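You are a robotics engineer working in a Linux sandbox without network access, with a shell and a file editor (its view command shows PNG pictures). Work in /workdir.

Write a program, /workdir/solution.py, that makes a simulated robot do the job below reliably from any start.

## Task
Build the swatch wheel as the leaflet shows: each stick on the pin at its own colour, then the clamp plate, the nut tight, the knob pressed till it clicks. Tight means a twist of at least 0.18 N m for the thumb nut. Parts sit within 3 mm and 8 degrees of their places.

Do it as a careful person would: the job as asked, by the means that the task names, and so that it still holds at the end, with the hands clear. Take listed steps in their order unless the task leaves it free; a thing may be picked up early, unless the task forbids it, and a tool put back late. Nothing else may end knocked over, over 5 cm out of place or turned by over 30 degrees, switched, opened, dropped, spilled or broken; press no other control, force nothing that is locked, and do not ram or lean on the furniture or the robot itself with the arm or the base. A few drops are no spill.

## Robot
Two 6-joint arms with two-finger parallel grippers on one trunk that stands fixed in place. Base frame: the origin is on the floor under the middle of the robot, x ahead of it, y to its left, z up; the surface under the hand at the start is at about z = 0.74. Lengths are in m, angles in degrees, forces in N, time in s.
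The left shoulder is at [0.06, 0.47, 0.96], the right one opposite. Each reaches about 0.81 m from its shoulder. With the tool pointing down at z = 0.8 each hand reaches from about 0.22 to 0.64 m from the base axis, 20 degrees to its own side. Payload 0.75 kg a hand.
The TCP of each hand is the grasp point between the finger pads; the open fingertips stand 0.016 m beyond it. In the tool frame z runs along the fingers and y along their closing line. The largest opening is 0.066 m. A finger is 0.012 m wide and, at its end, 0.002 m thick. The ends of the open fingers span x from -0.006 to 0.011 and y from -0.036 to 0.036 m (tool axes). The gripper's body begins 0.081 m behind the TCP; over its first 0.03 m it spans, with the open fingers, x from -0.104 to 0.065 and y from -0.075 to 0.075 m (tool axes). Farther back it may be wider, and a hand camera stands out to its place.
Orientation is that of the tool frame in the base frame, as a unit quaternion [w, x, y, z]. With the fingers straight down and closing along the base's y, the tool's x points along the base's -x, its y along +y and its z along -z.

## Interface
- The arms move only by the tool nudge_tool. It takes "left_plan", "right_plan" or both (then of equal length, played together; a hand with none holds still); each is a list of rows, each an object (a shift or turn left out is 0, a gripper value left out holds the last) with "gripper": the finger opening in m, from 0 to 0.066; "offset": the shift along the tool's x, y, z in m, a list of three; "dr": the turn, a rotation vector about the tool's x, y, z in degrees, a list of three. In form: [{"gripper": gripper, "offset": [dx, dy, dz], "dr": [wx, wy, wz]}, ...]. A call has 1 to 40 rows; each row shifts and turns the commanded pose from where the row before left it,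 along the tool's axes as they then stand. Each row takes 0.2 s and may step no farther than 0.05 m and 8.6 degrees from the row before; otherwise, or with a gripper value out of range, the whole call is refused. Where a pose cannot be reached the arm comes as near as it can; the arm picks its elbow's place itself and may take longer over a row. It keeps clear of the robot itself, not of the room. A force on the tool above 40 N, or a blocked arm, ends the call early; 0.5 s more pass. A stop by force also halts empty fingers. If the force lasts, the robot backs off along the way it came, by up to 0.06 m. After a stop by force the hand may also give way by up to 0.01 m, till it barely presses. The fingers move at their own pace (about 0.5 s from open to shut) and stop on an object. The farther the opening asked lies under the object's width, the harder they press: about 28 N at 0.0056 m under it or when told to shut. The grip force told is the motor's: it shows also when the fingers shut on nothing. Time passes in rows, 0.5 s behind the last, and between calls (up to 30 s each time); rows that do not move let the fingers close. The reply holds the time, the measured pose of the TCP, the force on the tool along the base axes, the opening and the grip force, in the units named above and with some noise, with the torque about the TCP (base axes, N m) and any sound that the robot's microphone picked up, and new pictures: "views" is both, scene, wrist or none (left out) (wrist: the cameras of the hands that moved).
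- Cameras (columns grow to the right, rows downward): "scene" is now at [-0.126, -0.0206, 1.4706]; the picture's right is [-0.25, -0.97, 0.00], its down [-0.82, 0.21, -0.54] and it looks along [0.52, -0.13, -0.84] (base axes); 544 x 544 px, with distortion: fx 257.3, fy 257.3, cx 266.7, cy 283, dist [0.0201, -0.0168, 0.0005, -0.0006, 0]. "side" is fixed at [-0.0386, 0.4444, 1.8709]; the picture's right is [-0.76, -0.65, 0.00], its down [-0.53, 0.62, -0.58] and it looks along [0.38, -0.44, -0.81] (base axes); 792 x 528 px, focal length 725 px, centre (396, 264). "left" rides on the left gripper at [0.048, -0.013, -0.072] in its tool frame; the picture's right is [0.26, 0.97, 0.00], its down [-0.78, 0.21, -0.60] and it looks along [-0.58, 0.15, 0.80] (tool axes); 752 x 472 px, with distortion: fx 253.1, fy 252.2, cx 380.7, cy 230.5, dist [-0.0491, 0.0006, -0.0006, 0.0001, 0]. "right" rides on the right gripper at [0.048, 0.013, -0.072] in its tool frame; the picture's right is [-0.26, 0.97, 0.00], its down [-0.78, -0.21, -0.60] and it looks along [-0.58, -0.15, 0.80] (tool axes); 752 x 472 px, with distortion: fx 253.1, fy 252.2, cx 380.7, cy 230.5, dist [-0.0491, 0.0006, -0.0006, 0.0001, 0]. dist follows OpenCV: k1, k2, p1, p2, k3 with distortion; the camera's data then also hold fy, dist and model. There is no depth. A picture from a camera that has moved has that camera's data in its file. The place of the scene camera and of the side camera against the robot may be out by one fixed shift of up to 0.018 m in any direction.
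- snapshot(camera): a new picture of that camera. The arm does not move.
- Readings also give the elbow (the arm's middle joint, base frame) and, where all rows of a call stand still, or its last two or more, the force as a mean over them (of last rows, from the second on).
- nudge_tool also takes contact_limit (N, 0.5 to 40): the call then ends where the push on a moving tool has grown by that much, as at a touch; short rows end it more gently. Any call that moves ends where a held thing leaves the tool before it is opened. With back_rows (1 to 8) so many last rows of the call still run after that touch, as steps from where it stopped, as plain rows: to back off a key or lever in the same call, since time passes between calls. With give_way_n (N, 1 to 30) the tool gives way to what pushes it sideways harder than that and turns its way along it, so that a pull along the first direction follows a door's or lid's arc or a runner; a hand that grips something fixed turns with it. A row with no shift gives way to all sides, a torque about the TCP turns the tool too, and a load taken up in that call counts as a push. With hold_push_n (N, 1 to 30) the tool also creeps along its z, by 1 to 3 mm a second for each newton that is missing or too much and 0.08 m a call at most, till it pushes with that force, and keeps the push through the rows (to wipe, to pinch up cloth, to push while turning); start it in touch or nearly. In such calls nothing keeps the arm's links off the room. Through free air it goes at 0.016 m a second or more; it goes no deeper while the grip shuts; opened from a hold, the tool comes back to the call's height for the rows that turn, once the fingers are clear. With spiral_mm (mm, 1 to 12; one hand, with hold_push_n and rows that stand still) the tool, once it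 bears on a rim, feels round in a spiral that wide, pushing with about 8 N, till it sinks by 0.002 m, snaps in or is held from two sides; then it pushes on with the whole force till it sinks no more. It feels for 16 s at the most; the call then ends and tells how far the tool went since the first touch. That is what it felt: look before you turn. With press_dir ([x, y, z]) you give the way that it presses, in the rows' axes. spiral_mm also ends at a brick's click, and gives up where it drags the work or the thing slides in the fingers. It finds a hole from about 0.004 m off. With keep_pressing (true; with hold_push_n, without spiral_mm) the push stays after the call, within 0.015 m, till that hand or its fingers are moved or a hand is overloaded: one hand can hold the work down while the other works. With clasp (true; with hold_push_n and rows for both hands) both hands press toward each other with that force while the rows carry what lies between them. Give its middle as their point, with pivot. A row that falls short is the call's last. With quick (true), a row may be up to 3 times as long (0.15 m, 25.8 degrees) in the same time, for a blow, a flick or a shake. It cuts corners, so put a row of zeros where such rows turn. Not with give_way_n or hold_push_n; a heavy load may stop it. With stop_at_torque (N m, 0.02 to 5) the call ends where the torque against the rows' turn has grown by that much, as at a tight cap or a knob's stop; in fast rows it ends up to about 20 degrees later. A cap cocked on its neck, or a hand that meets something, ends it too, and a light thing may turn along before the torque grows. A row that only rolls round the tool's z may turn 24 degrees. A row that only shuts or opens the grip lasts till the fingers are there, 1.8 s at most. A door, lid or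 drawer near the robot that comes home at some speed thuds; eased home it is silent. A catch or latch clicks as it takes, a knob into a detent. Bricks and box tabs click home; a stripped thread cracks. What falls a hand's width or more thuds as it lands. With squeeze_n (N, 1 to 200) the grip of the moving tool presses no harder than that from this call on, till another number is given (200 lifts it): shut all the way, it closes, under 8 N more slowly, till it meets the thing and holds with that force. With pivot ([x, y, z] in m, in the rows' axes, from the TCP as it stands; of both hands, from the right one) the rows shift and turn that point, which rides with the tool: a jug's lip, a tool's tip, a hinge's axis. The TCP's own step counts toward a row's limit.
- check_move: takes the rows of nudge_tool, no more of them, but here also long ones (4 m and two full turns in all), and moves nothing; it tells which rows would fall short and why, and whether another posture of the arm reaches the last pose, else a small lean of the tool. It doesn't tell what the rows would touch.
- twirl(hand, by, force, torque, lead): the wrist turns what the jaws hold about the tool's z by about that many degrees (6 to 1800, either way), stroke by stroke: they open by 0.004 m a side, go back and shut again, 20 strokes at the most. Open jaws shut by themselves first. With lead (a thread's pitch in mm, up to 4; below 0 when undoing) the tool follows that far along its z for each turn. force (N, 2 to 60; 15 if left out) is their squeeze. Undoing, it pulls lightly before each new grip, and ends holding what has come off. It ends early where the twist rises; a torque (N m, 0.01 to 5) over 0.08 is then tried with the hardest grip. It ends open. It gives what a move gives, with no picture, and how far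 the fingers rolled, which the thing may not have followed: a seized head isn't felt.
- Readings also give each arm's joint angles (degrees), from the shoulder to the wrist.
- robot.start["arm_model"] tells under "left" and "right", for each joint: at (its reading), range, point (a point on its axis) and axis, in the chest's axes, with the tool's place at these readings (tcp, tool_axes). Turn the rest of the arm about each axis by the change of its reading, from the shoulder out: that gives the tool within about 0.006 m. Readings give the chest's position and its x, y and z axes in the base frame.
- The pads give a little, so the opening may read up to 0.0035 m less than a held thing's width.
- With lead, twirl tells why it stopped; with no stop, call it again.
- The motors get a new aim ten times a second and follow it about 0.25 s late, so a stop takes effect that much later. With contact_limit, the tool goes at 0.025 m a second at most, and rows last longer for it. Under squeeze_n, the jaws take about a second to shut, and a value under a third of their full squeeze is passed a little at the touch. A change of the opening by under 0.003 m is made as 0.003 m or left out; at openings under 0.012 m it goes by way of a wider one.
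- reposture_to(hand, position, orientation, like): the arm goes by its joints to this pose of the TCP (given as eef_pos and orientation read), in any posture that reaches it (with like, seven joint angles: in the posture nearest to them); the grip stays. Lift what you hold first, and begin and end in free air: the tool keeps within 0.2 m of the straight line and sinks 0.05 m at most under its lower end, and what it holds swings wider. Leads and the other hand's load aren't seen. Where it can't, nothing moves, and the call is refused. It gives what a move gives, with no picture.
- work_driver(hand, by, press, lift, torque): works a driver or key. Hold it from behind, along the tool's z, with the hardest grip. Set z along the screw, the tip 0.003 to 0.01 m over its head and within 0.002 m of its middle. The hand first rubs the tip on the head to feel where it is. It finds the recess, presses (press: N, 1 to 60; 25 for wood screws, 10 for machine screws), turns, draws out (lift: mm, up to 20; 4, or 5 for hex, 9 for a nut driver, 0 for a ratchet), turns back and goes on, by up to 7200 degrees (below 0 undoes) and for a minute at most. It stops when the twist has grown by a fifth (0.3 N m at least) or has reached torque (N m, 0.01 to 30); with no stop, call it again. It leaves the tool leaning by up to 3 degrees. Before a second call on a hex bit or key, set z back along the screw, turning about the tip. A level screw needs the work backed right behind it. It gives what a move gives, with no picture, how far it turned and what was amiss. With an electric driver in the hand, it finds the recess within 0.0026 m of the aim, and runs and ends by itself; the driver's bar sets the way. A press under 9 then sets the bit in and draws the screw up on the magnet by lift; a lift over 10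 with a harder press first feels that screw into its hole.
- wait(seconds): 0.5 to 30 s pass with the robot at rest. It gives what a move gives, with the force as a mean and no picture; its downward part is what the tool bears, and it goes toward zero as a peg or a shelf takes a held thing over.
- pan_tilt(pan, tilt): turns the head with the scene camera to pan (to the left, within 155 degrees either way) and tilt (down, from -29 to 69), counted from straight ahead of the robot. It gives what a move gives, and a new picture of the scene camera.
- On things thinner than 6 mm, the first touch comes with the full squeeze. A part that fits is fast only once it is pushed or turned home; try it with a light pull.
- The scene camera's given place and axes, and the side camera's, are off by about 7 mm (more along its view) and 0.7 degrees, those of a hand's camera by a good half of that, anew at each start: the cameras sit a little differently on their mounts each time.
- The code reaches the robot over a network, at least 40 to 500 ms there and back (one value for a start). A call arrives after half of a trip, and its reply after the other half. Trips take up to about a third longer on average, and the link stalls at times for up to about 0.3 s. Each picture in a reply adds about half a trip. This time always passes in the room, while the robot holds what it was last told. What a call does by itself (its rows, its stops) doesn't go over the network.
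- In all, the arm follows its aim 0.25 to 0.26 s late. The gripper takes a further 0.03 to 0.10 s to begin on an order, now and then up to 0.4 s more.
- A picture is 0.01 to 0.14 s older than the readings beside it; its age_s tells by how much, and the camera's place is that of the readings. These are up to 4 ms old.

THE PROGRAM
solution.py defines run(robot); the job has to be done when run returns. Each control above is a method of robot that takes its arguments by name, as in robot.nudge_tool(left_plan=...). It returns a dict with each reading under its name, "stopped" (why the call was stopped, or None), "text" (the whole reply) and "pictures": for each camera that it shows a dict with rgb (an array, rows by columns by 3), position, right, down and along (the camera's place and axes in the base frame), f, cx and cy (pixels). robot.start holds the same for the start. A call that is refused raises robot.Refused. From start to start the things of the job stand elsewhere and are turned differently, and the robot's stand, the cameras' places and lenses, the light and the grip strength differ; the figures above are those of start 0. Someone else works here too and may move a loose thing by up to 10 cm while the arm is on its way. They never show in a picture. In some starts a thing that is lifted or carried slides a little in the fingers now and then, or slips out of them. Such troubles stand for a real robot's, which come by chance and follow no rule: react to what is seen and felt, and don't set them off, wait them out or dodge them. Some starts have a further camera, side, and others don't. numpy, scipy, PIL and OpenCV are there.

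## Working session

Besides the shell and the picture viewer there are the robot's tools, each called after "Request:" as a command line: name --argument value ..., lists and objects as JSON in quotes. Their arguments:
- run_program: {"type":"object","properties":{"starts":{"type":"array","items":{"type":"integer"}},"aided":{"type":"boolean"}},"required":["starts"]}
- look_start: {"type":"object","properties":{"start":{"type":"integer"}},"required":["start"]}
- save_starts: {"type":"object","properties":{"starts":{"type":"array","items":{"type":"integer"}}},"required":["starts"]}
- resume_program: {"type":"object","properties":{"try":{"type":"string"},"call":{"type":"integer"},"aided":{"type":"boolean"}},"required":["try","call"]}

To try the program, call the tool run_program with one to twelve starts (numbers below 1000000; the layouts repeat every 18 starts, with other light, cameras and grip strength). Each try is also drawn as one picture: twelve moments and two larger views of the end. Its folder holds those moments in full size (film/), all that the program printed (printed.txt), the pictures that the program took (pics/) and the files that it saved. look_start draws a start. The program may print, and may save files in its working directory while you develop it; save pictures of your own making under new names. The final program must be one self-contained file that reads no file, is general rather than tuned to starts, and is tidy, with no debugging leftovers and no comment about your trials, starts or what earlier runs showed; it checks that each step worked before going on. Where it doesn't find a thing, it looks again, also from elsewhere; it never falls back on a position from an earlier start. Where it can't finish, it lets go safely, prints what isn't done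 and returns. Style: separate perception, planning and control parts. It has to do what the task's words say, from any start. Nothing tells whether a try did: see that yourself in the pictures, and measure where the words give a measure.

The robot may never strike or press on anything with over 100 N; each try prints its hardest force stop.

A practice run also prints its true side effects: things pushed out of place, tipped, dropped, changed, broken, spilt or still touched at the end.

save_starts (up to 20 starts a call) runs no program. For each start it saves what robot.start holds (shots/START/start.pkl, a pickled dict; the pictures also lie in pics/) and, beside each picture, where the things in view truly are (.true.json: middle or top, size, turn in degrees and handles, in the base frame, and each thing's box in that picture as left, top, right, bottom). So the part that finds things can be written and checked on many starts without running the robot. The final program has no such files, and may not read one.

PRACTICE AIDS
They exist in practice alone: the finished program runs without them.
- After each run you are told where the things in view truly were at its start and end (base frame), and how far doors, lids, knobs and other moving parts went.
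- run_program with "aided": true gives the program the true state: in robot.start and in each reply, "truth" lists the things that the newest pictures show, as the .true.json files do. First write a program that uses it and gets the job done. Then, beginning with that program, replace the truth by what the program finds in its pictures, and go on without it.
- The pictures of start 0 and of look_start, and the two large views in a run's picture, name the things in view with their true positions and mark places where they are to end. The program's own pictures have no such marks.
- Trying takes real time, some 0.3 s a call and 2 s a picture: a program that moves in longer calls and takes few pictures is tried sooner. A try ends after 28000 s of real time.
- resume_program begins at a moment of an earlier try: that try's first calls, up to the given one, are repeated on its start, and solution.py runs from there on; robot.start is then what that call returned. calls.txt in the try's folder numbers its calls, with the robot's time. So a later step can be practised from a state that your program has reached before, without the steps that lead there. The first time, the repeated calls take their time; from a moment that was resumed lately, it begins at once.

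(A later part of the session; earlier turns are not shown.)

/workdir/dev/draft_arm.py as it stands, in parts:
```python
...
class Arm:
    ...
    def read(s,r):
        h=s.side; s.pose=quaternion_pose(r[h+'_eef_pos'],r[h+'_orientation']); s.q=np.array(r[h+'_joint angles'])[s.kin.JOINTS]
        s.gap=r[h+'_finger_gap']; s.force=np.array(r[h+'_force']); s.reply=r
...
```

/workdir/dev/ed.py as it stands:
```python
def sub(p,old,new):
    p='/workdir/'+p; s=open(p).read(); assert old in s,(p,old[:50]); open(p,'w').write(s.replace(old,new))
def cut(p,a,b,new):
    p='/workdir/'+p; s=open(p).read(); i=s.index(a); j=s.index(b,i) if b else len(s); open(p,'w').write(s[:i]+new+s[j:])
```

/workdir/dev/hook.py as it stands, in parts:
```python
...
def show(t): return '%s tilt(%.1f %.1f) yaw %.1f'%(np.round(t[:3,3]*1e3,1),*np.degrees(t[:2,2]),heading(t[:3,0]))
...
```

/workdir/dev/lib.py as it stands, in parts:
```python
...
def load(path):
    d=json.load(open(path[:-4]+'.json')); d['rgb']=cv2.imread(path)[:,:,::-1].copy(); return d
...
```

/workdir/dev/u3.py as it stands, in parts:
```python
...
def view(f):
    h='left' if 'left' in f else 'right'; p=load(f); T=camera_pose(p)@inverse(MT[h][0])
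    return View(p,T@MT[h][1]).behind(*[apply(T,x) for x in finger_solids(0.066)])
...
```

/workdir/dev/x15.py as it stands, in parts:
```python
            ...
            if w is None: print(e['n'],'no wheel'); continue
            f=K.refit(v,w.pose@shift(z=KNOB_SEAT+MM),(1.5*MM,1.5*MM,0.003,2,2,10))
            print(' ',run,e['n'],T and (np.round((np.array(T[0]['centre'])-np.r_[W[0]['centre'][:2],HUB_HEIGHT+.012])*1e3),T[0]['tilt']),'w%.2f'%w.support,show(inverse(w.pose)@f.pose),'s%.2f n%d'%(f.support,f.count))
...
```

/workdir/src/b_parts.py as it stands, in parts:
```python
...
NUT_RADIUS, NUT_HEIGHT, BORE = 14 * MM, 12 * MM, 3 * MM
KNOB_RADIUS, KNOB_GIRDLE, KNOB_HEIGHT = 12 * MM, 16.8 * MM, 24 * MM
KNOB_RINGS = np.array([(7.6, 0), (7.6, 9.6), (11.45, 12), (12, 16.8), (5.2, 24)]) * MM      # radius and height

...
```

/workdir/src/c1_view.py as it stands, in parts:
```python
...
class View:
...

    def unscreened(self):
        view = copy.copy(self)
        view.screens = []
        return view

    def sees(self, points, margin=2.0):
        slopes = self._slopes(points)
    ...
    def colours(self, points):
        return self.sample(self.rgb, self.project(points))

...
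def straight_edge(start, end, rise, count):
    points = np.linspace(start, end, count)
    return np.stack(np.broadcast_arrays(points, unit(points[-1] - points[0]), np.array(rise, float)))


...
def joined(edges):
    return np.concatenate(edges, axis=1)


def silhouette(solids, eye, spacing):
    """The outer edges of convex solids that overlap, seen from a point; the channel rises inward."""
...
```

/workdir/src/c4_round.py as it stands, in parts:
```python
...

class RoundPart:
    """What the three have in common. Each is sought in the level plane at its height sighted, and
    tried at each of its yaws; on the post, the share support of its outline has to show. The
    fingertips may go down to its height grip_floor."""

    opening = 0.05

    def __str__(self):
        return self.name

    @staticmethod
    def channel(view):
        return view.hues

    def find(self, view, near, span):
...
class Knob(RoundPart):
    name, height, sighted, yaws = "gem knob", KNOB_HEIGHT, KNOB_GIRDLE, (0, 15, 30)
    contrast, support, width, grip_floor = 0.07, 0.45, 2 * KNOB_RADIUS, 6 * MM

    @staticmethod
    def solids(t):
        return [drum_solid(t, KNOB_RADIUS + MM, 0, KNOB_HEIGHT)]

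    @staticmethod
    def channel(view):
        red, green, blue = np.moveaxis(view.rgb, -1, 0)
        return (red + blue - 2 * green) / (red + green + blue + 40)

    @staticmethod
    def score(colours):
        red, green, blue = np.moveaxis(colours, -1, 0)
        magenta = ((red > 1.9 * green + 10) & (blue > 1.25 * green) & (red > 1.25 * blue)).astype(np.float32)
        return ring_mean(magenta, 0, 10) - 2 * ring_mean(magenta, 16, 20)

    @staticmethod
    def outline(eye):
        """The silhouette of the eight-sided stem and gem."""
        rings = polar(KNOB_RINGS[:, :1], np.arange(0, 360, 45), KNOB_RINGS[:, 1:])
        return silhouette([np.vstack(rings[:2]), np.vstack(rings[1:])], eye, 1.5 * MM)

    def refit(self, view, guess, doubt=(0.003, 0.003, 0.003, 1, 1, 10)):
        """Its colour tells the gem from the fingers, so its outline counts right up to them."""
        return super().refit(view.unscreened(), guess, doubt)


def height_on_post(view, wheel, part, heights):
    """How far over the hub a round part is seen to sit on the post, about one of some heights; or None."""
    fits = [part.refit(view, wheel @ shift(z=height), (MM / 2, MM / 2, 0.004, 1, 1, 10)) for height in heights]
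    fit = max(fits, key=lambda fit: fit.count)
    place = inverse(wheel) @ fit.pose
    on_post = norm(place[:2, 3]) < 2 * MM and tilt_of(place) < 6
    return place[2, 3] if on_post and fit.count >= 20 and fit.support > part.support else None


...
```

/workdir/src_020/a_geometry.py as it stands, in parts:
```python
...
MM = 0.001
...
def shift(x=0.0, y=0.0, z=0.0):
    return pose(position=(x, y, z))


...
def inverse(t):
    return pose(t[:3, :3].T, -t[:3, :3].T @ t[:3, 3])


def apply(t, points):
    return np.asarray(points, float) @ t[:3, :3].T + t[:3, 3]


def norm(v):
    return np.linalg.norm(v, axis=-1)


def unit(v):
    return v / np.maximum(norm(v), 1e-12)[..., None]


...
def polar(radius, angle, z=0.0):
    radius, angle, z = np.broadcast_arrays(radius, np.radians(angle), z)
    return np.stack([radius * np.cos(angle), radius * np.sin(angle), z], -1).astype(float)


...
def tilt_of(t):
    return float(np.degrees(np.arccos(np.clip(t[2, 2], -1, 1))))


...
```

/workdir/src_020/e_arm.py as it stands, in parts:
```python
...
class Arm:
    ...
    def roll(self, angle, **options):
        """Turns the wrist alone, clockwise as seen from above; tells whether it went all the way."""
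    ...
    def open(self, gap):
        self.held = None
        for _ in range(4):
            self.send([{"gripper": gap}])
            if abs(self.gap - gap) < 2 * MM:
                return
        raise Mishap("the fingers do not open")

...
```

```bash
cd /workdir && cat > /tmp/p2.py <<'E'
exec(open('/workdir/dev/ed.py').read())
sub('src/b_parts.py','KNOB_RADIUS, KNOB_GIRDLE, KNOB_HEIGHT = 12 * MM, 16.8 * MM, 24 * MM','KNOB_RADIUS, KNOB_GIRDLE, KNOB_HEIGHT = 12 * MM, 16 * MM, 24 * MM')
sub('src/b_parts.py','[(7.6, 0), (7.6, 9.6), (11.45, 12), (12, 16.8), (5.2, 24)]) * MM      #','[(7.9, 0), (7.9, 9.6), (12, 12.8), (12, 18.3), (6.1, 24)]) * MM     #')
sub('src/c4_round.py','''        red, green, blue = np.moveaxis(view.rgb, -1, 0)
        return (red + blue - 2 * green) / (red + green + blue + 40)
''','''        return view.hues * np.float32([1, 1, 1, 4])
''')
sub('src/c4_round.py','0.07, 0.45, 2 * KNOB_RADIUS','0.02, 0.55, 2 * KNOB_RADIUS')
cut('src/c4_round.py','        """The silhouette of the eight-sided','def height_on_post','''        """The silhouette of the eight-sided stem and gem, and the edges between the facets of its crown."""
        rings = polar(KNOB_RINGS[:, :1], np.arange(0, 360, 45), KNOB_RINGS[:, 1:])
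        edges = [silhouette([np.vstack(rings[:2]), np.vstack(rings[1:])], eye, 1.5 * MM)]
        girdle, top = rings[-2:]
        normals = unit(np.cross(np.roll(girdle, -1, 0) - girdle, top - girdle))
        shown = (normals * unit(eye - girdle)).sum(1) > 0.25
        for k in np.nonzero(shown)[0]:
            edges.append(straight_edge(top[k], top[(k + 1) % 8], normals[k] * [1, 1, 0], 4)[:, 1:-1])
            if shown[k - 1]:
                edges.append(straight_edge(top[k], girdle[k], normals[k] - normals[k - 1], 6)[:, 1:-1])
        return joined(edges)


''')
E
python3 /tmp/p2.py; python3 dev/x15.py held 020_start{2,5,6,8} > /tmp/a1 & python3 dev/x15.py post 020_start{2,5,6,8} > /tmp/a2; wait; cat /tmp/a1 | cut -c1-190; grep -v "array(\[ *[23][0-9][0-9]\|\[33\.\|no wheel" /tmp/a2;  grep "array(\[ *[23][0-9][0-9]\|\[33\." /tmp/a2 | grep -o " s0.*" | sort | tail -3
```

```text
pick 020_start2 [-1.   0.  24.2] tilt(0.3 0.6) yaw -160.8
  539 True tilt 1/1.5 [-0.1 -0.3 22. ] [-0.9 -0. ] s0.91 n48  0.1s
  542 True tilt 7/5.6 [ 0.2 -0.2 22. ] [-1.2 -0.3] s0.87 n46 rel [-3. -6. 84.] err [-0.4  0.9 -0.5] 0.1s
  544 True tilt 7/6.3 [ 0.1 -0.1 21.9] [-0.8 -0.4] s0.89 n47 rel [-3. -3. 70.] err [ 0.2  0.6 -0.5] 0.1s
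  554 True tilt 7/6.3 [ 0.3 -0.1 21.5] [-1.  -0.2] s0.89 n47 rel [-3. -4. 58.] err [-0.7  0.  -0.3] 0.1s
pick 020_start5 [ 0.1  0.  24.7] tilt(0.5 -0.2) yaw -172.4
  620 True tilt 0/1.3 [-1.   0.2 25.8] [-0.8 -1. ] s0.85 n45  0.1s
  623 True tilt 1/2.8 [-0.5  0.2 27.9] [-0.6 -0.6] s0.93 n52 rel [ -7. -12.  78.] err [ 1.2 -1.3  1.2] 0.1s
  625 True tilt 5/5.2 [-1.3 -0.1 29.7] [-0.5 -0.1] s0.84 n48 rel [ 2.  2. 60.] err [ 0.   0.6 -0.7] 0.1s
  632 True tilt 4/3.4 [-1.2 -0.3 30.2] [-1.7  0.1] s0.87 n46 rel [ 2.  3. 58.] err [-0.1  0.1 -0.7] 0.1s
  638 True tilt 4/3.9 [-1.1 -0.3 30.2] [-2.4 -0. ] s0.89 n48 rel [ 1.  2. 58.] err [ 0.8  0.1 -0.8] 0.1s
  647 True tilt 3/3.5 [-0.8 -0.2 29.1] [-1.7  0.2] s0.89 n47 rel [ 0.  0. 58.] err [-0.   0.3 -0.2] 0.1s
  654 True tilt 3/3.2 [-0.5 -0.3 29.6] [-3.4  0.1] s0.94 n51 rel [ 1.  2. 58.] err [ 0.5 -0.  -0.4] 0.1s
  662 True tilt 3/3.1 [-0.3 -0.2 29. ] [-3.3  0.4] s0.87 n46 rel [-1.  0. 58.] err [ 0.1 -0.1  0.1] 0.1s
  674 True tilt 2/2.5 [ 0.2  0.  31.5] [-3.2  0.1] s0.90 n47 rel [ 0.  0. 51.] err [-0.1 -0.1  1. ] 0.1s
  682 True tilt 3/3.3 [ 0.3 -0.2 32.8] [-5.8  0.1] s0.85 n45 rel [ 3.  3. 58.] err [ 0.1  0.8 -0.7] 0.1s
  694 True tilt 3/4.0 [ 0.3 -0.2 32.9] [-6.4 -0. ] s0.85 n46 rel [ 0.  1. 51.] err [ 0.7 -0.2 -0.6] 0.1s
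pick 020_start6 [ 0.3  0.  24.1] tilt(-0.4 -0.3) yaw -177.5
  584 True tilt 0/2.1 [ 1.2 -0.1 21.4] [-2.2 -0.6] s0.78 n43  0.1s
  587 True tilt 1/2.8 [ 1.2 -0.1 21.6] [-2.4 -0.8] s0.84 n46 rel [ 0. -1. 82.] err [ 1.5  0.9 -1. ] 0.1s
  589 True tilt 8/5.7 [ 1.4 -0.2 21.3] [-2.4 -0.5] s0.78 n43 rel [-5. -5. 71.] err [ 0.5  1.3 -0.8] 0.1s
  596 True tilt 7/5.5 [ 1.3 -0.2 21.2] [-2.2 -0.5] s0.84 n46 rel [-4. -7. 59.] err [ 0.8  1.1 -1.3] 0.1s
  605 True tilt 9/7.4 [ 1.4 -0.2 21. ] [-2.1 -0.5] s0.85 n47 rel [-4. -4. 58.] err [ 0.5  0.3 -1.3] 0.1s
pick 020_start8 [-0.7  0.  23.3] tilt(0.2 0.4) yaw -165.2
  625 True tilt 2/3.0 [ 1.  -0.8 19.7] [-1.2  2.5] s0.83 n43  0.1s
  628 True tilt 2/2.6 [ 1.5 -0.7 19.1] [-1.3  2.3] s0.78 n40 rel [-3. -1. 82.] err [ 0.7 -0.5 -0.4] 0.1s
  630 True tilt 3/2.5 [ 1.4 -0.7 19.1] [-1.4  2.4] s0.84 n43 rel [-2. -2. 69.] err [ 0.1 -0.4 -0.6] 0.1s
  640 True tilt 3/2.6 [ 1.6 -0.8 18.7] [-1.1  2.7] s0.82 n42 rel [-2. -2. 58.] err [ 0.1 -0.5 -0.3] 0.1s
  020_start2 575 (array([ 0.,  1., 38.]), 10) w0.83 [-1.  -0.3 38.5] tilt(-2.1 -0.9) yaw 0.0 s0.56 n35
  020_start2 577 (array([ 0.,  1., 38.]), 10) w0.84 [-1.3 -0.6 40.8] tilt(-0.6 0.9) yaw 0.0 s0.63 n56
  020_start2 579 (array([ 0.,  1., 38.]), 10) w0.79 [-1.  -0.2 38.1] tilt(-4.4 3.3) yaw 0.1 s0.76 n65
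  020_start2 582 (array([ 0.,  1., 38.]), 10) w0.85 [-1.3 -0.7 40. ] tilt(-2.8 2.9) yaw 0.0 s0.63 n54
  020_start2 600 (array([ 0.,  0., 38.]), 0) w0.85 [ 0.  -0.6 38.6] tilt(0.2 0.5) yaw -0.0 s0.94 n62
  020_start5 713 (array([ 0.,  1., 39.]), 0) w0.89 [-0.   0.1 39.8] tilt(0.6 -0.4) yaw -0.0 s0.93 n69
  020_start5 715 (array([ 0.,  1., 39.]), 0) w0.92 [-0.1 -0.1 39.7] tilt(0.6 0.4) yaw -0.0 s0.91 n78
  020_start5 740 (array([ 0.,  2., 38.]), 11) w0.93 [-0.2 -1.1 39.7] tilt(-2.3 -2.3) yaw -0.0 s0.65 n56
  020_start5 741 (array([ 0.,  2., 38.]), 11) w0.93 [-0.2 -1.1 39.8] tilt(-2.2 -2.0) yaw -0.0 s0.66 n55
  020_start5 743 (array([ 0.,  2., 38.]), 11) w0.91 [-1.2 -0.5 38. ] tilt(-2.0 -4.1) yaw 0.0 s0.64 n49
  020_start5 746 (array([ 0.,  2., 38.]), 11) w0.92 [-0.1 -0.7 40. ] tilt(-2.6 -3.4) yaw 0.0 s0.63 n46
  020_start5 769 (array([ 0.,  1., 38.]), 11) w0.94 [ 0.  -0.8 39.9] tilt(-3.1 -2.9) yaw -0.0 s0.68 n50
  020_start5 771 (array([ 0.,  1., 38.]), 11) w0.92 [-0.3 -1.1 39.3] tilt(-1.8 -1.7) yaw -0.0 s0.64 n48
  020_start5 773 (array([ 0.,  1., 38.]), 11) w0.92 [-0.3 -0.8 39.5] tilt(-2.6 -2.8) yaw 0.0 s0.64 n47
  020_start8 652 (array([ 0.,  0., 38.]), 0) w0.86 [-0.1 -0.9 39.2] tilt(0.5 0.3) yaw 0.0 s0.90 n61
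 s0.57 n36
 s0.57 n50
 s0.58 n21
```

```bash
cd /workdir && cat > /tmp/p3.py <<'E'
exec(open('/workdir/dev/ed.py').read())
sub('src/c1_view.py','''    def unscreened(self):
        view = copy.copy(self)
        view.screens = []
        return view

''','')
sub('src/c4_round.py','''class RoundPart:''','''def is_magenta(colours):
    red, green, blue = np.moveaxis(colours, -1, 0)
    return (red > 1.9 * green + 10) & (blue > 1.25 * green) & (red > 1.25 * blue)


class RoundPart:''')
sub('src/c4_round.py','''        red, green, blue = np.moveaxis(colours, -1, 0)
        magenta = ((red > 1.9 * green + 10) & (blue > 1.25 * green) & (red > 1.25 * blue)).astype(np.float32)
''','''        magenta = is_magenta(colours).astype(np.float32)
''')
sub('src/c4_round.py','''def height_on_post(view, wheel, part, heights):
    """How far over the hub a round part is seen to sit on the post, about one of some heights; or None."""
    fits = [part.refit(view, wheel @ shift(z=height), (MM / 2, MM / 2, 0.004, 1, 1, 10)) for height in heights]
    fit = max(fits, key=lambda fit: fit.count)
    place = inverse(wheel) @ fit.pose
    on_post = norm(place[:2, 3]) < 2 * MM and tilt_of(place) < 6
''','''def height_on_post(view, wheel, part, heights):
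    """How far over the hub a round part is seen to sit on the post, about one of some heights; or None."""
    doubt = (MM / 2, MM / 2, 0.004, part.play, part.play, 10)
    fit = max((part.refit(view, wheel @ shift(z=height), doubt) for height in heights), key=lambda fit: fit.count)
    place = inverse(wheel) @ fit.pose
    on_post = norm(place[:2, 3]) < 2 * MM and tilt_of(place) < 4 + 2 * part.play
''')
sub('src/c4_round.py','''    tried at each of its yaws; on the post, the share support of its outline has to show. The
    fingertips may go down to its height grip_floor."""

    opening = 0.05
''','''    tried at each of its yaws; on the post it may lean by about play, and the share support of its
    outline has to show. The fingertips may go down to its height grip_floor."""

    opening, play = 0.05, 1
''')
sub('src/c4_round.py','''    contrast, support, width, grip_floor = 0.02, 0.55, 2 * KNOB_RADIUS, 6 * MM
''','''    contrast, support, width, grip_floor, play = 0.02, 0.55, 2 * KNOB_RADIUS, 6 * MM, 7
''')
sub('src/c4_round.py','''                edges.append(straight_edge(top[k], girdle[k], normals[k] - normals[k - 1], 6)[:, 1:-1])
        return joined(edges)
''','''                edges.append(straight_edge(top[k], girdle[k], normals[k] - normals[k - 1], 6)[:, 1:-1])
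        return joined(edges)

    def refit(self, view, guess, *doubt):
        """Edges alone are also found on the nut and the wheel, so the colour has to be right."""
        fit = super().refit(view, guess, *doubt)
        face = apply(fit.pose, polar(np.array([[3], [6], [9]]) * MM, np.arange(0, 360, 30), KNOB_GIRDLE))
        return fit if is_magenta(view.colours(face)).mean() > 0.4 else fit._replace(support=0.0, count=0)
''')
sub('dev/x15.py',"(1.5*MM,1.5*MM,0.003,2,2,10)","(.5*MM,.5*MM,0.004,7,7,10)")
E
python3 /tmp/p3.py; python3 dev/x15.py find 020_start{2,6} > /tmp/a1 & (python3 dev/x15.py post 020_start{2,5,6,8} > /tmp/a2;  python3 dev/x15.py find 020_start{5,8} > /tmp/a3) ; wait; cat /tmp/a1 /tmp/a3| cut -c1-150; grep -v "array(\[ *[23][0-9][0-9]\|\[33\.\|no wheel" /tmp/a2;  grep "array(\[ *[23][0-9][0-9]\|\[33\." /tmp/a2 | grep -o " s0.*" | sort | tail -3
```

```text
  020_start2 16 TRUE (array([ 7.9, -3. , -0.4]), 0.85, 63) 0 0.758
  020_start2 26 TRUE (array([ 7.4, -2.9, -0.6]), 0.89, 67) 0 0.758
  020_start2 31 false (array([739.6,  87.8, 801.2]), 0.66, 44) 0 0.758
  020_start2 40 TRUE (array([-10.5, -22.8,   1.1]), 0.82, 51) 0 0.758
  020_start2 532 TRUE (array([ 0.4,  1.5, -1.2]), 0.85, 73) 0 0.758
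  020_start2 577 false None 10 0.833
  020_start2 579 false None 10 0.833
  020_start2 600 false None 0 0.833
  020_start6 578 TRUE (array([-1.4, -0.3,  0.7]), 0.96, 76) 0 0.752
  020_start6 636 false None 73 0.798
  020_start6 638 false None 73 0.798
  020_start6 642 false None 73 0.798
  020_start6 646 false None 73 0.798
  020_start6 683 false None 73 0.798
  020_start6 714 TRUE (array([-10.3,  -7.7,   6.1]), 0.65, 39) 73 0.798
  020_start5 244 false (array([445.1, 173.9, 764.3]), 0.62, 41) 0 0.752
  020_start5 343 false (array([436.5, 132.6, 785.4]), 0.65, 41) 0 0.752
  020_start5 614 TRUE (array([-1. ,  1.7,  1.5]), 0.83, 70) 0 0.752
  020_start5 741 false None 11 0.833
  020_start5 743 false None 11 0.833
  020_start5 769 false None 11 0.833
  020_start5 773 false None 11 0.833
  020_start8 7 false (array([447.2, 212.8, 763.4]), 0.71, 27) 0 0.758
  020_start8 7 false (array([426.6, 239.3, 793.6]), 0.76, 29) 0 0.758
  020_start8 16 TRUE (array([-2.3,  5.4, -0.1]), 0.87, 47) 0 0.758
  020_start8 16 false (array([ 563.1, -334. ,  799.7]), 0.61, 28) 0 0.758
  020_start8 19 false (array([570.8,  50.4, 763.2]), 0.66, 39) 0 0.758
  020_start8 19 false (array([736.5,  84.9, 799. ]), 0.65, 43) 0 0.758
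  020_start8 24 TRUE (array([-2.7,  5.4,  0.3]), 0.88, 49) 0 0.758
  020_start8 24 TRUE (array([-26.6,  -5.3,  28.8]), 0.65, 31) 0 0.758
  020_start8 27 false (array([569.7,  51.6, 765.6]), 0.67, 36) 0 0.758
  020_start8 365 TRUE (array([-4.3, -0.6, -1.1]), 0.93, 79) 0 0.758
  020_start8 522 false (array([874.2,  38.3, 764. ]), 0.69, 43) 0 0.758
  020_start8 522 false (array([759. ,  96.3, 791.7]), 0.6, 41) 0 0.758
  020_start8 619 TRUE (array([-0.4, -2. , -0.4]), 0.94, 78) 0 0.758
  020_start8 652 false None 0 0.833
  020_start2 575 (array([ 0.,  1., 38.]), 10) w0.83 [ 0.2 -0.8 37.8] tilt(-8.3 6.4) yaw 0.1 s0.88 n57
  020_start2 577 (array([ 0.,  1., 38.]), 10) w0.84 [ 0.2 -0.6 38.9] tilt(-7.3 4.0) yaw 0.1 s0.84 n70
  020_start2 579 (array([ 0.,  1., 38.]), 10) w0.79 [ 0.2 -0.6 36.9] tilt(-9.1 4.2) yaw -0.0 s0.97 n74
  020_start2 582 (array([ 0.,  1., 38.]), 10) w0.85 [ 0.2 -0.8 38.7] tilt(-7.8 5.0) yaw 0.1 s0.86 n65
  020_start2 600 (array([ 0.,  0., 38.]), 0) w0.85 [ 0.1 -0.5 38.3] tilt(0.0 0.4) yaw -0.0 s0.94 n62
  020_start5 713 (array([ 0.,  1., 39.]), 0) w0.89 [-0.   0.1 39.9] tilt(0.7 -0.5) yaw -0.0 s0.93 n69
  020_start5 715 (array([ 0.,  1., 39.]), 0) w0.92 [-0.1 -0.1 39.8] tilt(0.7 0.4) yaw -0.0 s0.91 n78
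  020_start5 740 (array([ 0.,  2., 38.]), 11) w0.93 [ 0.7  0.2 38.5] tilt(-7.1 -7.1) yaw -0.0 s0.92 n65
  020_start5 741 (array([ 0.,  2., 38.]), 11) w0.93 [ 0.7  0.2 38.6] tilt(-7.1 -6.8) yaw -0.0 s0.94 n68
  020_start5 743 (array([ 0.,  2., 38.]), 11) w0.91 [ 0.   0.5 37.9] tilt(-6.4 -8.2) yaw 0.0 s0.94 n62
  020_start5 746 (array([ 0.,  2., 38.]), 11) w0.92 [ 0.6  0.3 38.5] tilt(-6.9 -7.2) yaw -0.0 s0.94 n67
  020_start5 769 (array([ 0.,  1., 38.]), 11) w0.94 [ 0.6  0.2 38.6] tilt(-7.1 -6.8) yaw -0.0 s0.88 n58
  020_start5 771 (array([ 0.,  1., 38.]), 11) w0.92 [ 0.5  0.2 38.2] tilt(-7.2 -7.0) yaw -0.0 s0.91 n61
  020_start5 773 (array([ 0.,  1., 38.]), 11) w0.92 [ 0.5  0.3 38.4] tilt(-7.2 -7.3) yaw -0.0 s0.95 n63
  020_start8 652 (array([ 0.,  0., 38.]), 0) w0.86 [-0.2 -0.7 38.9] tilt(0.6 0.1) yaw 0.0 s0.87 n59
 s0.00 n0
 s0.00 n0
 s0.00 n0
```

```bash
cd /workdir && awk '/^# press_with_fingertips/{c++} c==1||c==2' runs/020_start5/printed.txt | grep -v "picture\|find_wheel\|height_on" | sed 's/  */ /g; s/\[ /[/g' | cut -c1-175 | head -48; echo; awk '/^# press_with_fingertips/{c++} c==1' runs/020_start2/printed.txt | grep -v "picture\|find_wheel\|height_on" | sed 's/  */ /g; s/\[ /[/g' | cut -c1-175 | head -16; grep -h "offset" runs/020_start{2,5,6,8}/printed.txt | tail -0; for s in 2 5 6 8; do awk '/^# thread_post/{p=1;printf "\n"} /^# (put_on|tighten|fit_knob|fit_stick|recover)/{p=0} p&&/offset/{sub(/.*-> /,"");gsub(/  */," ");printf "%s ",$0}' runs/020_start$s/printed.txt; done
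```

```text
# press_with_fingertips
 [714 969] r 7 [315.5 43.3 879.7] e [0.1 -0.8 0.5 0.1 -0.8 0.1] q [65 55 36 -5 91 2] F [-1.6, -5.0, 2.4] g 65.5 0 tw 0.05 stops so far: 3, the hardest at 54 N
 [716 971] r 1 [314.9 44.3 877.1] e [0.1 -0.6 -0.3 0.1 0.2 -0. ] q [65 55 37 -5 90 2] F [3.1, 5.8, 2.9] g 0.0 26 tw 0.04 stops so far: 3, the hardest at 54 N
 [717 973] r 7 [315.2 43.1 864.5] e [0.1 -0.2 -0.7 0.1 -0. 0. ] q [65 55 39 -5 88 2] F [-1.2, -3.4, 2.0] g 0.0 26 tw -0.02 stops so far: 3, the hardest at 54 N
 [718 974] r 3 [315.7 44.2 860.1] e [0. -0.5 -0. 0.1 -0.2 0. ] q [65 55 39 -5 87 2] F [3.3, 3.6, 3.7] g 0.0 26 tw 0.03 stops so far: 3, the hardest at 54 N
 [719 975] r 2 [315.6 44.1 858.9] e [0. -0.5 -0.1 0.1 -0.2 0. ] q [65 55 40 -5 87 2] F [1.5, 5.3, 3.1] g 0.0 25 tw 0.07 stops so far: 3, the hardest at 54 N
 [720 976] r 2 [315.7 44.4 858.7] e [0.1 -0.2 -0.2 0. -0.2 0.1] q [65 55 40 -5 86 2] F [4.9, 12.1, 12.5] g 0.0 25 tw 0.04 stops so far: 3, the hardest at 54 N
 [721 977] r 2 [315.8 44.5 858.7] e [0.1 -0.2 0.3 0. -0.6 0.1] q [65 55 40 -5 87 2] F [6.1, 10.7, 15.0] g 0.0 26 tw 0.01 stops so far: 3, the hardest at 54 N
 [722 978] r 2 [315.7 45. 858.4] e [0. 0. 0.2 0.1 -0.6 -0. ] q [65 55 40 -5 86 2] F [5.3, 11.1, 16.1] g 0.0 26 tw 0.02 stops so far: 3, the hardest at 54 N
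 [723 979] r 2 [315.9 45.5 858.4] e [0.1 0. 0.8 -0. -1. 0. ] q [65 55 40 -5 86 2] F [1.2, 4.3, 14.1] g 0.0 26 tw 0.03 stops so far: 3, the hardest at 54 N
 [724 980] r 2 [315.3 46.9 858. ] e [-0.1 0.4 0.4 0. -0.6 -0. ] q [65 55 41 -5 85 2] F [4.7, 10.6, 17.7] g 0.0 25 tw -0.02 stops so far: 3, the hardest at 54 N
 [725 981] r 2 [315.2 47. 858. ] e [-0. 0.8 0.2 -0.1 -0.5 0. ] q [65 54 41 -5 85 2] F [4.6, 9.8, 18.8] g 0.0 26 tw 0.00 stops so far: 3, the hardest at 54 N
 [726 982] r 2 [315.2 47.1 858. ] e [-0.1 1. 0.3 -0. -0.7 0. ] q [65 54 41 -5 85 2] F [3.7, 8.5, 19.1] g 0.0 25 tw -0.01 stops so far: 3, the hardest at 54 N
 [727 983] r 2 [315.2 47.3 858. ] e [-0.1 1.1 0.4 0. -0.9 -0.1] q [65 54 41 -5 84 3] F [3.3, 6.1, 22.2] g 0.0 26 tw 0.01 stops so far: 3, the hardest at 54 N
 [728 984] r 2 [315.4 47.5 858.1] e [-0. 1.2 0.7 -0.1 -1.2 0.1] q [65 54 41 -5 84 2] F [2.1, 4.8, 22.6] g 0.0 25 tw 0.02 stops so far: 3, the hardest at 54 N
 [729 985] r 2 [315.4 47.5 858.1] e [-0.1 1.7 0.3 -0.1 -1. 0.1] q [65 54 42 -5 84 3] F [0.7, 4.6, 24.3] g 0.0 26 tw -0.02 stops so far: 3, the hardest at 54 N
 [730 986] r 2 [315.7 47.7 858.2] e [-0. 1.9 0.4 -0.1 -1.2 0.1] q [65 54 42 -5 84 3] F [1.1, 3.7, 27.6] g 0.0 25 tw 0.01 stops so far: 3, the hardest at 54 N
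 [731 986] r 2 [316.3 49. 858. ] e [-0.1 2. 0.8 0. -1.2 0.1] q [65 54 42 -5 83 3] F [-6.9, -12.0, 22.6] g 0.0 25 tw 0.04 stops so far: 3, the hardest at 54 N
 [732 988] r 2 [316.8 50. 857.8] e [-0.1 2.2 0.7 0. -1. 0.1] q [65 54 42 -5 83 3] F [-1.0, -3.3, 23.8] g 0.0 26 tw 0.05 stops so far: 3, the hardest at 54 N
 [733 988] r 2 [316.9 50.1 857.7] e [-0. 2.4 0.9 -0.1 -1.2 0.1] q [65 54 42 -5 83 3] F [-0.8, -1.8, 28.6] g 0.0 26 tw 0.04 stops so far: 3, the hardest at 54 N
 [734 990] r 2 [316.9 50.1 857.7] e [-0. 2.7 0.7 -0.1 -1.2 0.1] q [65 54 43 -5 82 3] F [2.1, 6.3, 33.7] g 0.0 26 tw -0.03 stops so far: 3, the hardest at 54 N
 [735 990] r 2 [317. 50.2 857.7] e [-0. 2.9 0.7 -0.1 -1.4 0.1] q [65 54 43 -5 82 3] F [2.0, 3.9, 36.5] g 0.0 26 tw 0.05 stops so far: 3, the hardest at 54 N
 [736 991] r 2 [316.7 51.3 860.8] e [-0.1 -1.7 0.5 -0. -0.8 -0.1] q [65 54 42 -5 83 3] F [-7.4, -13.4, -1.4] g 0.0 26 tw -0.02 stops so far: 3, the hardest at 54 N
 [737 993] r 4 [316.4 50.3 882.4] e [-0.1 -3.3 -0. 0.1 -0.6 -0.4] q [66 54 38 -5 88 2] F [-0.8, -0.4, -5.8] g 0.0 26 tw -0.00 stops so far: 3, the hardest at 54 N
 [738 994] r 1 [317.1 51.9 886.7] e [-0.1 -2.5 -0.7 0. 0.3 0. ] q [65 53 38 -5 87 2] F [8.9, 21.5, 1.4] g 66.0 0 tw 0.02 stops so far: 3, the hardest at 54 N
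Trying again: the knob has not clicked
# recover
 [739 995] r 1 [317.1 51.9 886.7] e [-0.1 -2.5 -0.7 0. 0.3 0. ] q [65 53 38 -5 87 2] F [10.6, 21.4, 0.1] g 66.0 0 tw -0.02 stops so far: 3, the hardest at 54 N
# fit_knob
 [742 997] r repost [301. 38.7 895.6] e None q [67 42 58 -6 74 -85] F [7.1, 16.4, -0.3] g 66.0 0 tw -0.04 stops so far: 3, the hardest at 54 N
# press_with_fingertips
 [744 1000] r repost [308.7 32.6 874.2] e None q [65 50 46 -5 85 2] F [-8.1, -16.2, -1.9] g 66.0 0 tw 0.01 stops so far: 3, the hardest at 54 N
 [745 1002] r 7 [316.9 47.1 882.1] e [0. -0.5 -0. 0.3 -0.1 0.2] q [65 56 34 -5 92 2] F [0.0, 1.6, 3.5] g 66.0 0 tw 0.02 stops so far: 3, the hardest at 54 N
 [747 1003] r 1 [315.7 45.8 879. ] e [0. -0.7 -0.2 0.2 -0.3 0.3] q [65 56 34 -5 92 2] F [-2.2, -5.2, 1.1] g 0.0 26 tw 0.00 stops so far: 3, the hardest at 54 N
 [748 1005] r 7 [315.9 42.4 863.1] e [0.1 0. -1.3 0.1 0.4 -0. ] q [65 55 40 -5 87 2] F [-3.2, -9.0, 0.1] g 0.0 26 tw 0.02 stops so far: 3, the hardest at 54 N
 [749 1007] r 7 [316.9 43.8 864.7] e [0.1 -0.3 -0.4 0.3 0. 0.3] q [65 55 38 -5 88 2] F [1.6, 3.6, 3.8] g 0.0 26 tw 0.02 stops so far: 3, the hardest at 54 N
 [750 1008] r 3 [317.1 44.4 861.4] e [0.1 -0.4 0. 0.4 -0.1 0.3] q [65 55 39 -6 87 2] F [1.6, 3.5, 3.6] g 0.0 26 tw 0.00 stops so far: 3, the hardest at 54 N
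 [751 1009] r 2 [317.1 44.2 859.2] e [0.1 -0.3 -0.1 0.4 -0.1 0.3] q [65 55 39 -6 87 2] F [2.1, 3.2, 3.1] g 0.0 26 tw 0.01 stops so far: 3, the hardest at 54 N
 [752 1010] r 2 [316.9 44.4 858.7] e [0.1 -0.2 0.1 0.3 -0.3 0.5] q [65 55 39 -5 87 2] F [2.5, 6.6, 9.1] g 0.0 26 tw 0.02 stops so far: 3, the hardest at 54 N
 [753 1011] r 2 [317. 44.5 858.7] e [0.1 -0.2 0.5 0.3 -0.8 0.5] q [65 55 39 -5 87 2] F [5.8, 9.2, 14.2] g 0.0 26 tw 0.01 stops so far: 3, the hardest at 54 N
 [754 1012] r 2 [317. 44.5 858.7] e [0.1 0. 0.6 0.3 -1. 0.5] q [65 55 39 -5 87 2] F [4.5, 7.8, 16.9] g 0.0 26 tw 0.04 stops so far: 3, the hardest at 54 N
 [755 1013] r 2 [317. 44.5 858.7] e [0.1 0.3 0.5 0.3 -1. 0.4] q [65 55 40 -5 86 2] F [1.2, 4.9, 17.6] g 0.0 26 tw 0.05 stops so far: 3, the hardest at 54 N
 [756 1014] r 2 [317. 44.5 858.7] e [0.1 0.6 0.5 0.3 -1.2 0.3] q [65 55 40 -6 86 2] F [2.6, 5.3, 19.9] g 0.0 26 tw 0.07 stops so far: 3, the hardest at 54 N
 [757 1015] r 2 [317. 44.5 858.8] e [0.1 0.7 0.6 0.2 -1.5 0.4] q [65 55 40 -5 86 2] F [1.1, 1.7, 22.0] g 0.0 26 tw 0.04 stops so far: 3, the hardest at 54 N
 [758 1016] r 2 [317. 44.4 858.8] e [0.1 1.4 -0.2 0.3 -0.9 0.3] q [65 54 41 -5 85 2] F [0.9, 1.1, 21.8] g 0.0 26 tw 0.04 stops so far: 3, the hardest at 54 N
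 [759 1017] r 2 [317. 44.5 858.8] e [0.1 1.7 -0.3 0.2 -0.9 0.4] q [65 54 42 -5 85 2] F [0.5, -0.2, 25.1] g 0.0 26 tw 0.05 stops so far: 3, the hardest at 54 N
 [760 1018] r 2 [317. 44.5 858.8] e [0.1 1.8 -0. 0.2 -1.3 0.4] q [65 54 42 -5 85 2] F [-0.6, -0.7, 27.8] g 0.0 26 tw 0.08 stops so far: 3, the hardest at 54 N
 [761 1019] r 2 [317. 44.6 858.9] e [0.1 1.9 0.3 0.2 -1.7 0.4] q [65 54 42 -5 85 2] F [-1.4, -0.8, 28.8] g 0.0 25 tw 0.04 stops so far: 3, the hardest at 54 N

# press_with_fingertips
 [580 990] r repost [296.6 16.9 872.8] e None q [65 43 60 -3 77 2] F [7.7, 19.1, -0.7] g 65.9 0 tw -0.01 stops so far: 1, the hardest at 40 N
 [581 992] r 6 [297.1 16.3 883.7] e [0.2 0. -0.4 0.2 0. 0.3] q [65 42 60 -3 78 1] F [1.0, 4.3, 3.5] g 65.9 0 tw 0.05 stops so far: 1, the hardest at 40 N
 [583 994] r 1 [296.5 16.4 883.4] e [0.2 -0. -0.5 0. 0.1 0.3] q [65 42 60 -2 78 1] F [0.2, 0.1, 3.0] g 0.0 25 tw 0.00 stops so far: 1, the hardest at 40 N
 [584 996] r 7 [295.8 15.2 865.9] e [0.2 0. -0.6 0.1 0.2 0.3] q [65 43 62 -3 75 2] F [0.0, -0.5, 2.5] g 0.0 25 tw 0.02 stops so far: 1, the hardest at 40 N
 [585 998] r 3 [295.5 16.5 863.3] e [0.2 -0.2 -0. 0.1 -0.3 0.3] q [65 43 62 -3 75 2] F [1.7, 2.4, 3.6] g 0.0 25 tw 0.02 stops so far: 1, the hardest at 40 N
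 [586 999] r 2 [295.8 16.6 860.5] e [0.2 -0.2 0.1 0.1 -0.3 0.3] q [65 43 62 -3 74 2] F [1.3, 1.6, 4.6] g 0.0 25 tw 0.01 stops so far: 1, the hardest at 40 N
 [587 1000] r 2 [295.9 17.1 859.6] e [0.2 -0.1 0.2 0. -0.4 0.3] q [65 43 62 -2 74 2] F [2.1, 3.8, 8.4] g 0.0 25 tw -0.02 stops so far: 1, the hardest at 40 N
 [588 1001] r 2 [295.9 17.2 859.6] e [0.2 0. 0.4 0. -0.7 0.3] q [65 43 62 -2 74 2] F [2.0, 1.0, 10.5] g 0.0 25 tw -0.02 stops so far: 1, the hardest at 40 N
 [589 1002] r 2 [296.1 17.2 859.6] e [0.2 0.3 0.5 0.1 -0.9 0.3] q [65 43 62 -3 74 2] F [3.7, 5.5, 19.9] g 0.0 25 tw 0.02 stops so far: 1, the hardest at 40 N
 [590 1004] r 2 [296.2 17.3 859.6] e [0.2 0.5 0.6 -0. -1.2 0.4] q [65 43 62 -2 74 2] F [2.7, 3.1, 21.1] g 0.0 25 tw 0.03 stops so far: 1, the hardest at 40 N
 [591 1005] r 2 [296.3 17.3 859.6] e [0.2 0.7 0.7 0. -1.4 0.4] q [65 43 62 -3 74 2] F [1.6, 1.4, 22.1] g 0.0 25 tw 0.00 stops so far: 1, the hardest at 40 N
 [592 1006] r 2 [296.6 17.2 859.9] e [0.2 1.1 0.5 0.1 -1.4 0.4] q [65 43 62 -3 73 2] F [1.6, -1.1, 24.7] g 0.0 26 tw 0.01 stops so far: 1, the hardest at 40 N
 [593 1007] r 2 [296.7 17.2 859.9] e [0.2 1.4 0.5 0. -1.4 0.4] q [65 43 63 -3 73 2] F [1.2, -0.7, 25.2] g 0.0 25 tw 0.00 stops so far: 1, the hardest at 40 N
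 [594 1008] r 2 [296.9 17.3 859.9] e [0.3 1.6 0.5 -0. -1.6 0.5] q [65 43 63 -3 73 2] F [0.0, -2.4, 29.3] g 0.0 25 tw -0.00 stops so far: 1, the hardest at 40 N
 [595 1010] r 2 [297.1 17.5 859.6] e [0.3 1.8 0.6 0.1 -1.7 0.4] q [65 43 63 -3 73 2] F [-1.1, -3.0, 30.6] g 0.0 25 tw 0.01 stops so far: 1, the hardest at 40 N

[ 0.4 -0. 7.9] [-0.7 -0.3 -5. ] 
[1.1 2. 8. ] [-1. -0.4 0.9] [-1.4 -1.6 -5.4] 
[0.3 1.5 7. ] [-0.1 0.3 -5.1] 
[ 0.3 0.2 10.3] [-0.4 -0.3 -4.5] 
[-1.1 -3.2 11. ] [-1.3 -1.5 0.4] [-1. -0.7 -5.3] 
[-0.4 -0.2 5.6] [-0.1 0.4 3.3] [-0.2 -0.4 3. ] [-1.8 -1.8 2.1] [-0.2 0. 2.2] [-2.6 -1.7 1.7] [-1.4 -2.1 -4.2] [1.5 1.8 2.2] [-1. -1. -5.2] 
[-0.4 -0.9 6.9] [-1.7 0.3 -0.3] [-0.5 -0.5 -6.4] 
[-0.6 -1.9 17.5] [-0.9 0.1 -1.4] [ 0.3 0.6 -5.7] 
[-1. 0.1 7.7] [-0.3 -2.8 -4.3] [-0.7 -0. -5.3] 
[ 0.3 -0.1 6.8] [-0.8 0.2 -5.5] 
[1.1 0.7 7.7] [-0.9 -0. -4.5] 
[-0.2 -0.3 6.6] [-0.1 -0.2 -4.5] 
```

```bash
cd /workdir && awk '/^# press_with_fingertips/{c++} c>=2' runs/020_start5/printed.txt | grep -v "picture" | sed 's/ e \[[^]]*\]//; s/  */ /g; s/\[ /[/g; s/stops so far.*N//' | cut -c1-135 | sed -n '19,62p'; python3 - <<'E'
import pickle,numpy as np
L=pickle.load(open('/workdir/runs/020_start5/log.pkl','rb'))
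for e in L:
    if e['n']>=690 and e['name']=='snapshot':
        T={t['name']:t for t in e['r']['truth']}
        print(e['n'],[(t['centre'],t['tilt'],t['yaw']) for n,t in T.items() if 'knob' in n or 'wheel base' in n])
E
```

```text
 [761 1019] r 2 [317. 44.6 858.9] q [65 54 42 -5 85 2] F [-1.4, -0.8, 28.8] g 0.0 25 tw 0.04 
 [762 1020] r 2 [317. 44.6 858.9] q [65 54 42 -5 84 2] F [-0.9, -0.8, 32.1] g 0.0 26 tw 0.06 
 [763 1021] r 2 [317.1 44.7 858.9] q [65 54 42 -5 84 2] F [-6.0, -12.8, 32.0] g 0.0 26 tw 0.03 
 [764 1022] r 2 [317.1 44.7 858.9] q [65 54 43 -5 84 2] F [-1.2, -4.1, 35.6] g 0.0 26 tw 0.06 
 [765 1023] r 1 [316.4 44.2 859.6] q [65 54 43 -5 84 2] F [-6.0, -11.9, -2.8] g 0.0 26 tw 0.02 
 [766 1024] r 4 [316. 42.9 881.4] q [65 53 40 -6 88 2] F [0.3, -0.4, -5.8] g 0.0 26 tw -0.01 
 [767 1025] r 1 [316. 44.1 885.8] q [65 53 39 -5 88 2] F [2.3, 6.0, -3.4] g 66.0 0 tw -0.00 
Trying again: the knob has not clicked
# recover
 [768 1026] r 1 [316. 44.1 885.8] q [65 53 39 -5 88 2] F [1.9, 6.4, -3.3] g 66.0 0 tw 0.01 
# fit_knob
 find_wheel True -> [313.8 40.9 778.4] tilt(0.0 0.0) yaw -147.9 s0.94 n193
 height_on_post gem knob -> None
 [770 1027] r repost [318.5 35.6 897.2] e None q [65 43 55 -6 76 2] F [7.9, 16.9, -0.1] g 66.0 0 tw 0.00 
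 find_wheel True -> [313. 40.2 778.3] tilt(-0.0 0.1) yaw -147.4 s0.92 n181
 height_on_post gem knob -> 0.03959542019122819
# press_with_fingertips
 [772 1030] r 8 [315.8 44.3 881.1] q [65 55 36 -5 91 2] F [1.5, 3.5, 4.1] g 66.0 0 tw 0.03 
 find_wheel True -> [314.1 40.8 778.8] tilt(0.0 -0.0) yaw -147.9 s0.92 n191
 [774 1031] r 1 [315.3 43.7 878. ] q [65 55 36 -5 91 2] F [-4.9, -11.7, 0.5] g 0.0 25 tw -0.01 
 [775 1033] r 7 [315.3 42.9 864.1] q [65 55 39 -5 88 2] F [0.6, 0.7, 3.7] g 0.0 24 tw -0.00 
 [776 1035] r 7 [315.5 43.8 862.7] q [65 55 38 -6 88 2] F [2.0, 4.1, 3.4] g 0.0 24 tw 0.04 
 [777 1037] r 7 [316.4 44.3 864.4] q [65 56 38 -5 89 2] F [1.4, 0.9, 2.8] g 0.0 25 tw 0.04 
 [778 1038] r 2 [316.3 44.1 860.2] q [65 56 38 -5 88 2] F [1.5, 3.1, 3.0] g 0.0 24 tw 0.02 
 [779 1039] r 2 [316. 43.8 858.5] q [65 56 39 -5 88 2] F [1.5, 3.6, 3.4] g 0.0 24 tw 0.03 
 [780 1040] r 2 [316.1 43.9 858.5] q [65 56 39 -5 88 2] F [-0.7, -3.2, 7.4] g 0.0 25 tw 0.06 
 [781 1041] r 2 [316.1 44. 858.5] q [65 56 39 -5 88 2] F [0.8, -0.5, 7.2] g 0.0 24 tw 0.04 
 [782 1042] r 2 [316.1 44. 858.5] q [65 56 39 -5 88 2] F [1.5, 3.4, 13.1] g 0.0 24 tw 0.06 
 [783 1043] r 2 [316.1 43.9 858.5] q [65 55 39 -5 87 2] F [3.2, 6.0, 17.9] g 0.0 24 tw 0.06 
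 [784 1044] r 2 [316.1 44. 858.5] q [65 55 39 -5 87 2] F [1.3, 1.6, 17.6] g 0.0 24 tw 0.05 
 [785 1045] r 2 [316.1 44. 858.6] q [65 55 40 -5 87 2] F [1.5, 3.0, 21.6] g 0.0 25 tw 0.01 
 [786 1046] r 2 [316.1 44. 858.6] q [65 55 40 -5 86 2] F [1.1, 1.0, 23.6] g 0.0 25 tw 0.02 
 [787 1047] r 2 [316.2 44. 858.6] q [65 55 40 -5 86 2] F [-4.1, -11.4, 22.9] g 0.0 24 tw 0.08 
 [788 1048] r 2 [316.2 44. 858.6] q [65 54 41 -5 86 2] F [-0.6, -0.7, 27.9] g 0.0 24 tw 0.02 
 [789 1049] r 2 [316.2 44.1 858.6] q [65 54 41 -5 85 2] F [-0.1, -4.0, 29.8] g 0.0 24 tw 0.06 
 [790 1050] r 2 [316.3 44.2 858.7] q [65 54 41 -5 85 2] F [-3.4, -8.2, 30.5] g 0.0 24 tw 0.02 
 [791 1051] r 2 [316.4 44.3 858.7] q [65 54 41 -5 85 2] F [-1.8, -5.9, 34.8] g 0.0 25 tw 0.06 
 [792 1052] r 2 [316.5 44.4 858.5] q [65 54 42 -5 85 2] F [-3.2, -6.0, 36.1] g 0.0 24 tw 0.01 
 [793 1053] r 1 [316.3 44.8 859. ] q [65 54 41 -5 85 2] F [-5.6, -12.6, -1.7] g 0.0 24 tw 0.00 heard: snap 
 [794 1054] r 4 [316.4 45.5 884.9] q [65 54 37 -5 90 2] F [7.7, 17.0, -0.3] g 0.0 24 tw 0.00 
 [795 1055] r 1 [316.9 44.6 886.4] q [65 54 37 -5 90 2] F [-2.3, -4.3, -5.0] g 66.0 0 tw -0.03 
# recover
 [796 1056] r 1 [317. 44.6 887.1] q [65 54 37 -5 90 2] F [-1.8, -5.3, -4.1] g 66.0 0 tw -0.02 
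 [797 1058] r repost [353.6 -459.7 902.3] e None q [6 -3 126 -6 58 9] F [8.3, 1.8, -1.9] g 66.0 0 tw 0.00 
694 [([0.309, 0.04, 0.784], 0, 118.0), ([0.309, 0.041, 0.834], 3, 122.0)]
713 [([0.309, 0.04, 0.784], 0, 118.0), ([0.309, 0.041, 0.834], 0, 122.0)]
715 [([0.309, 0.04, 0.784], 0, 118.0), ([0.309, 0.041, 0.834], 0, 122.0)]
740 [([0.309, 0.04, 0.784], 0, 118.0), ([0.309, 0.042, 0.833], 11, 121.0)]
741 [([0.309, 0.04, 0.784], 0, 118.0), ([0.309, 0.042, 0.833], 11, 121.0)]
743 [([0.309, 0.04, 0.784], 0, 118.0), ([0.309, 0.042, 0.833], 11, 121.0)]
746 [([0.309, 0.04, 0.784], 0, 118.0), ([0.309, 0.042, 0.833], 11, 121.0)]
769 [([0.309, 0.041, 0.784], 0, 118.0), ([0.309, 0.042, 0.833], 11, 121.0)]
771 [([0.309, 0.041, 0.784], 0, 118.0), ([0.309, 0.042, 0.833], 11, 121.0)]
773 [([0.309, 0.041, 0.784], 0, 118.0), ([0.309, 0.042, 0.833], 11, 121.0)]
```

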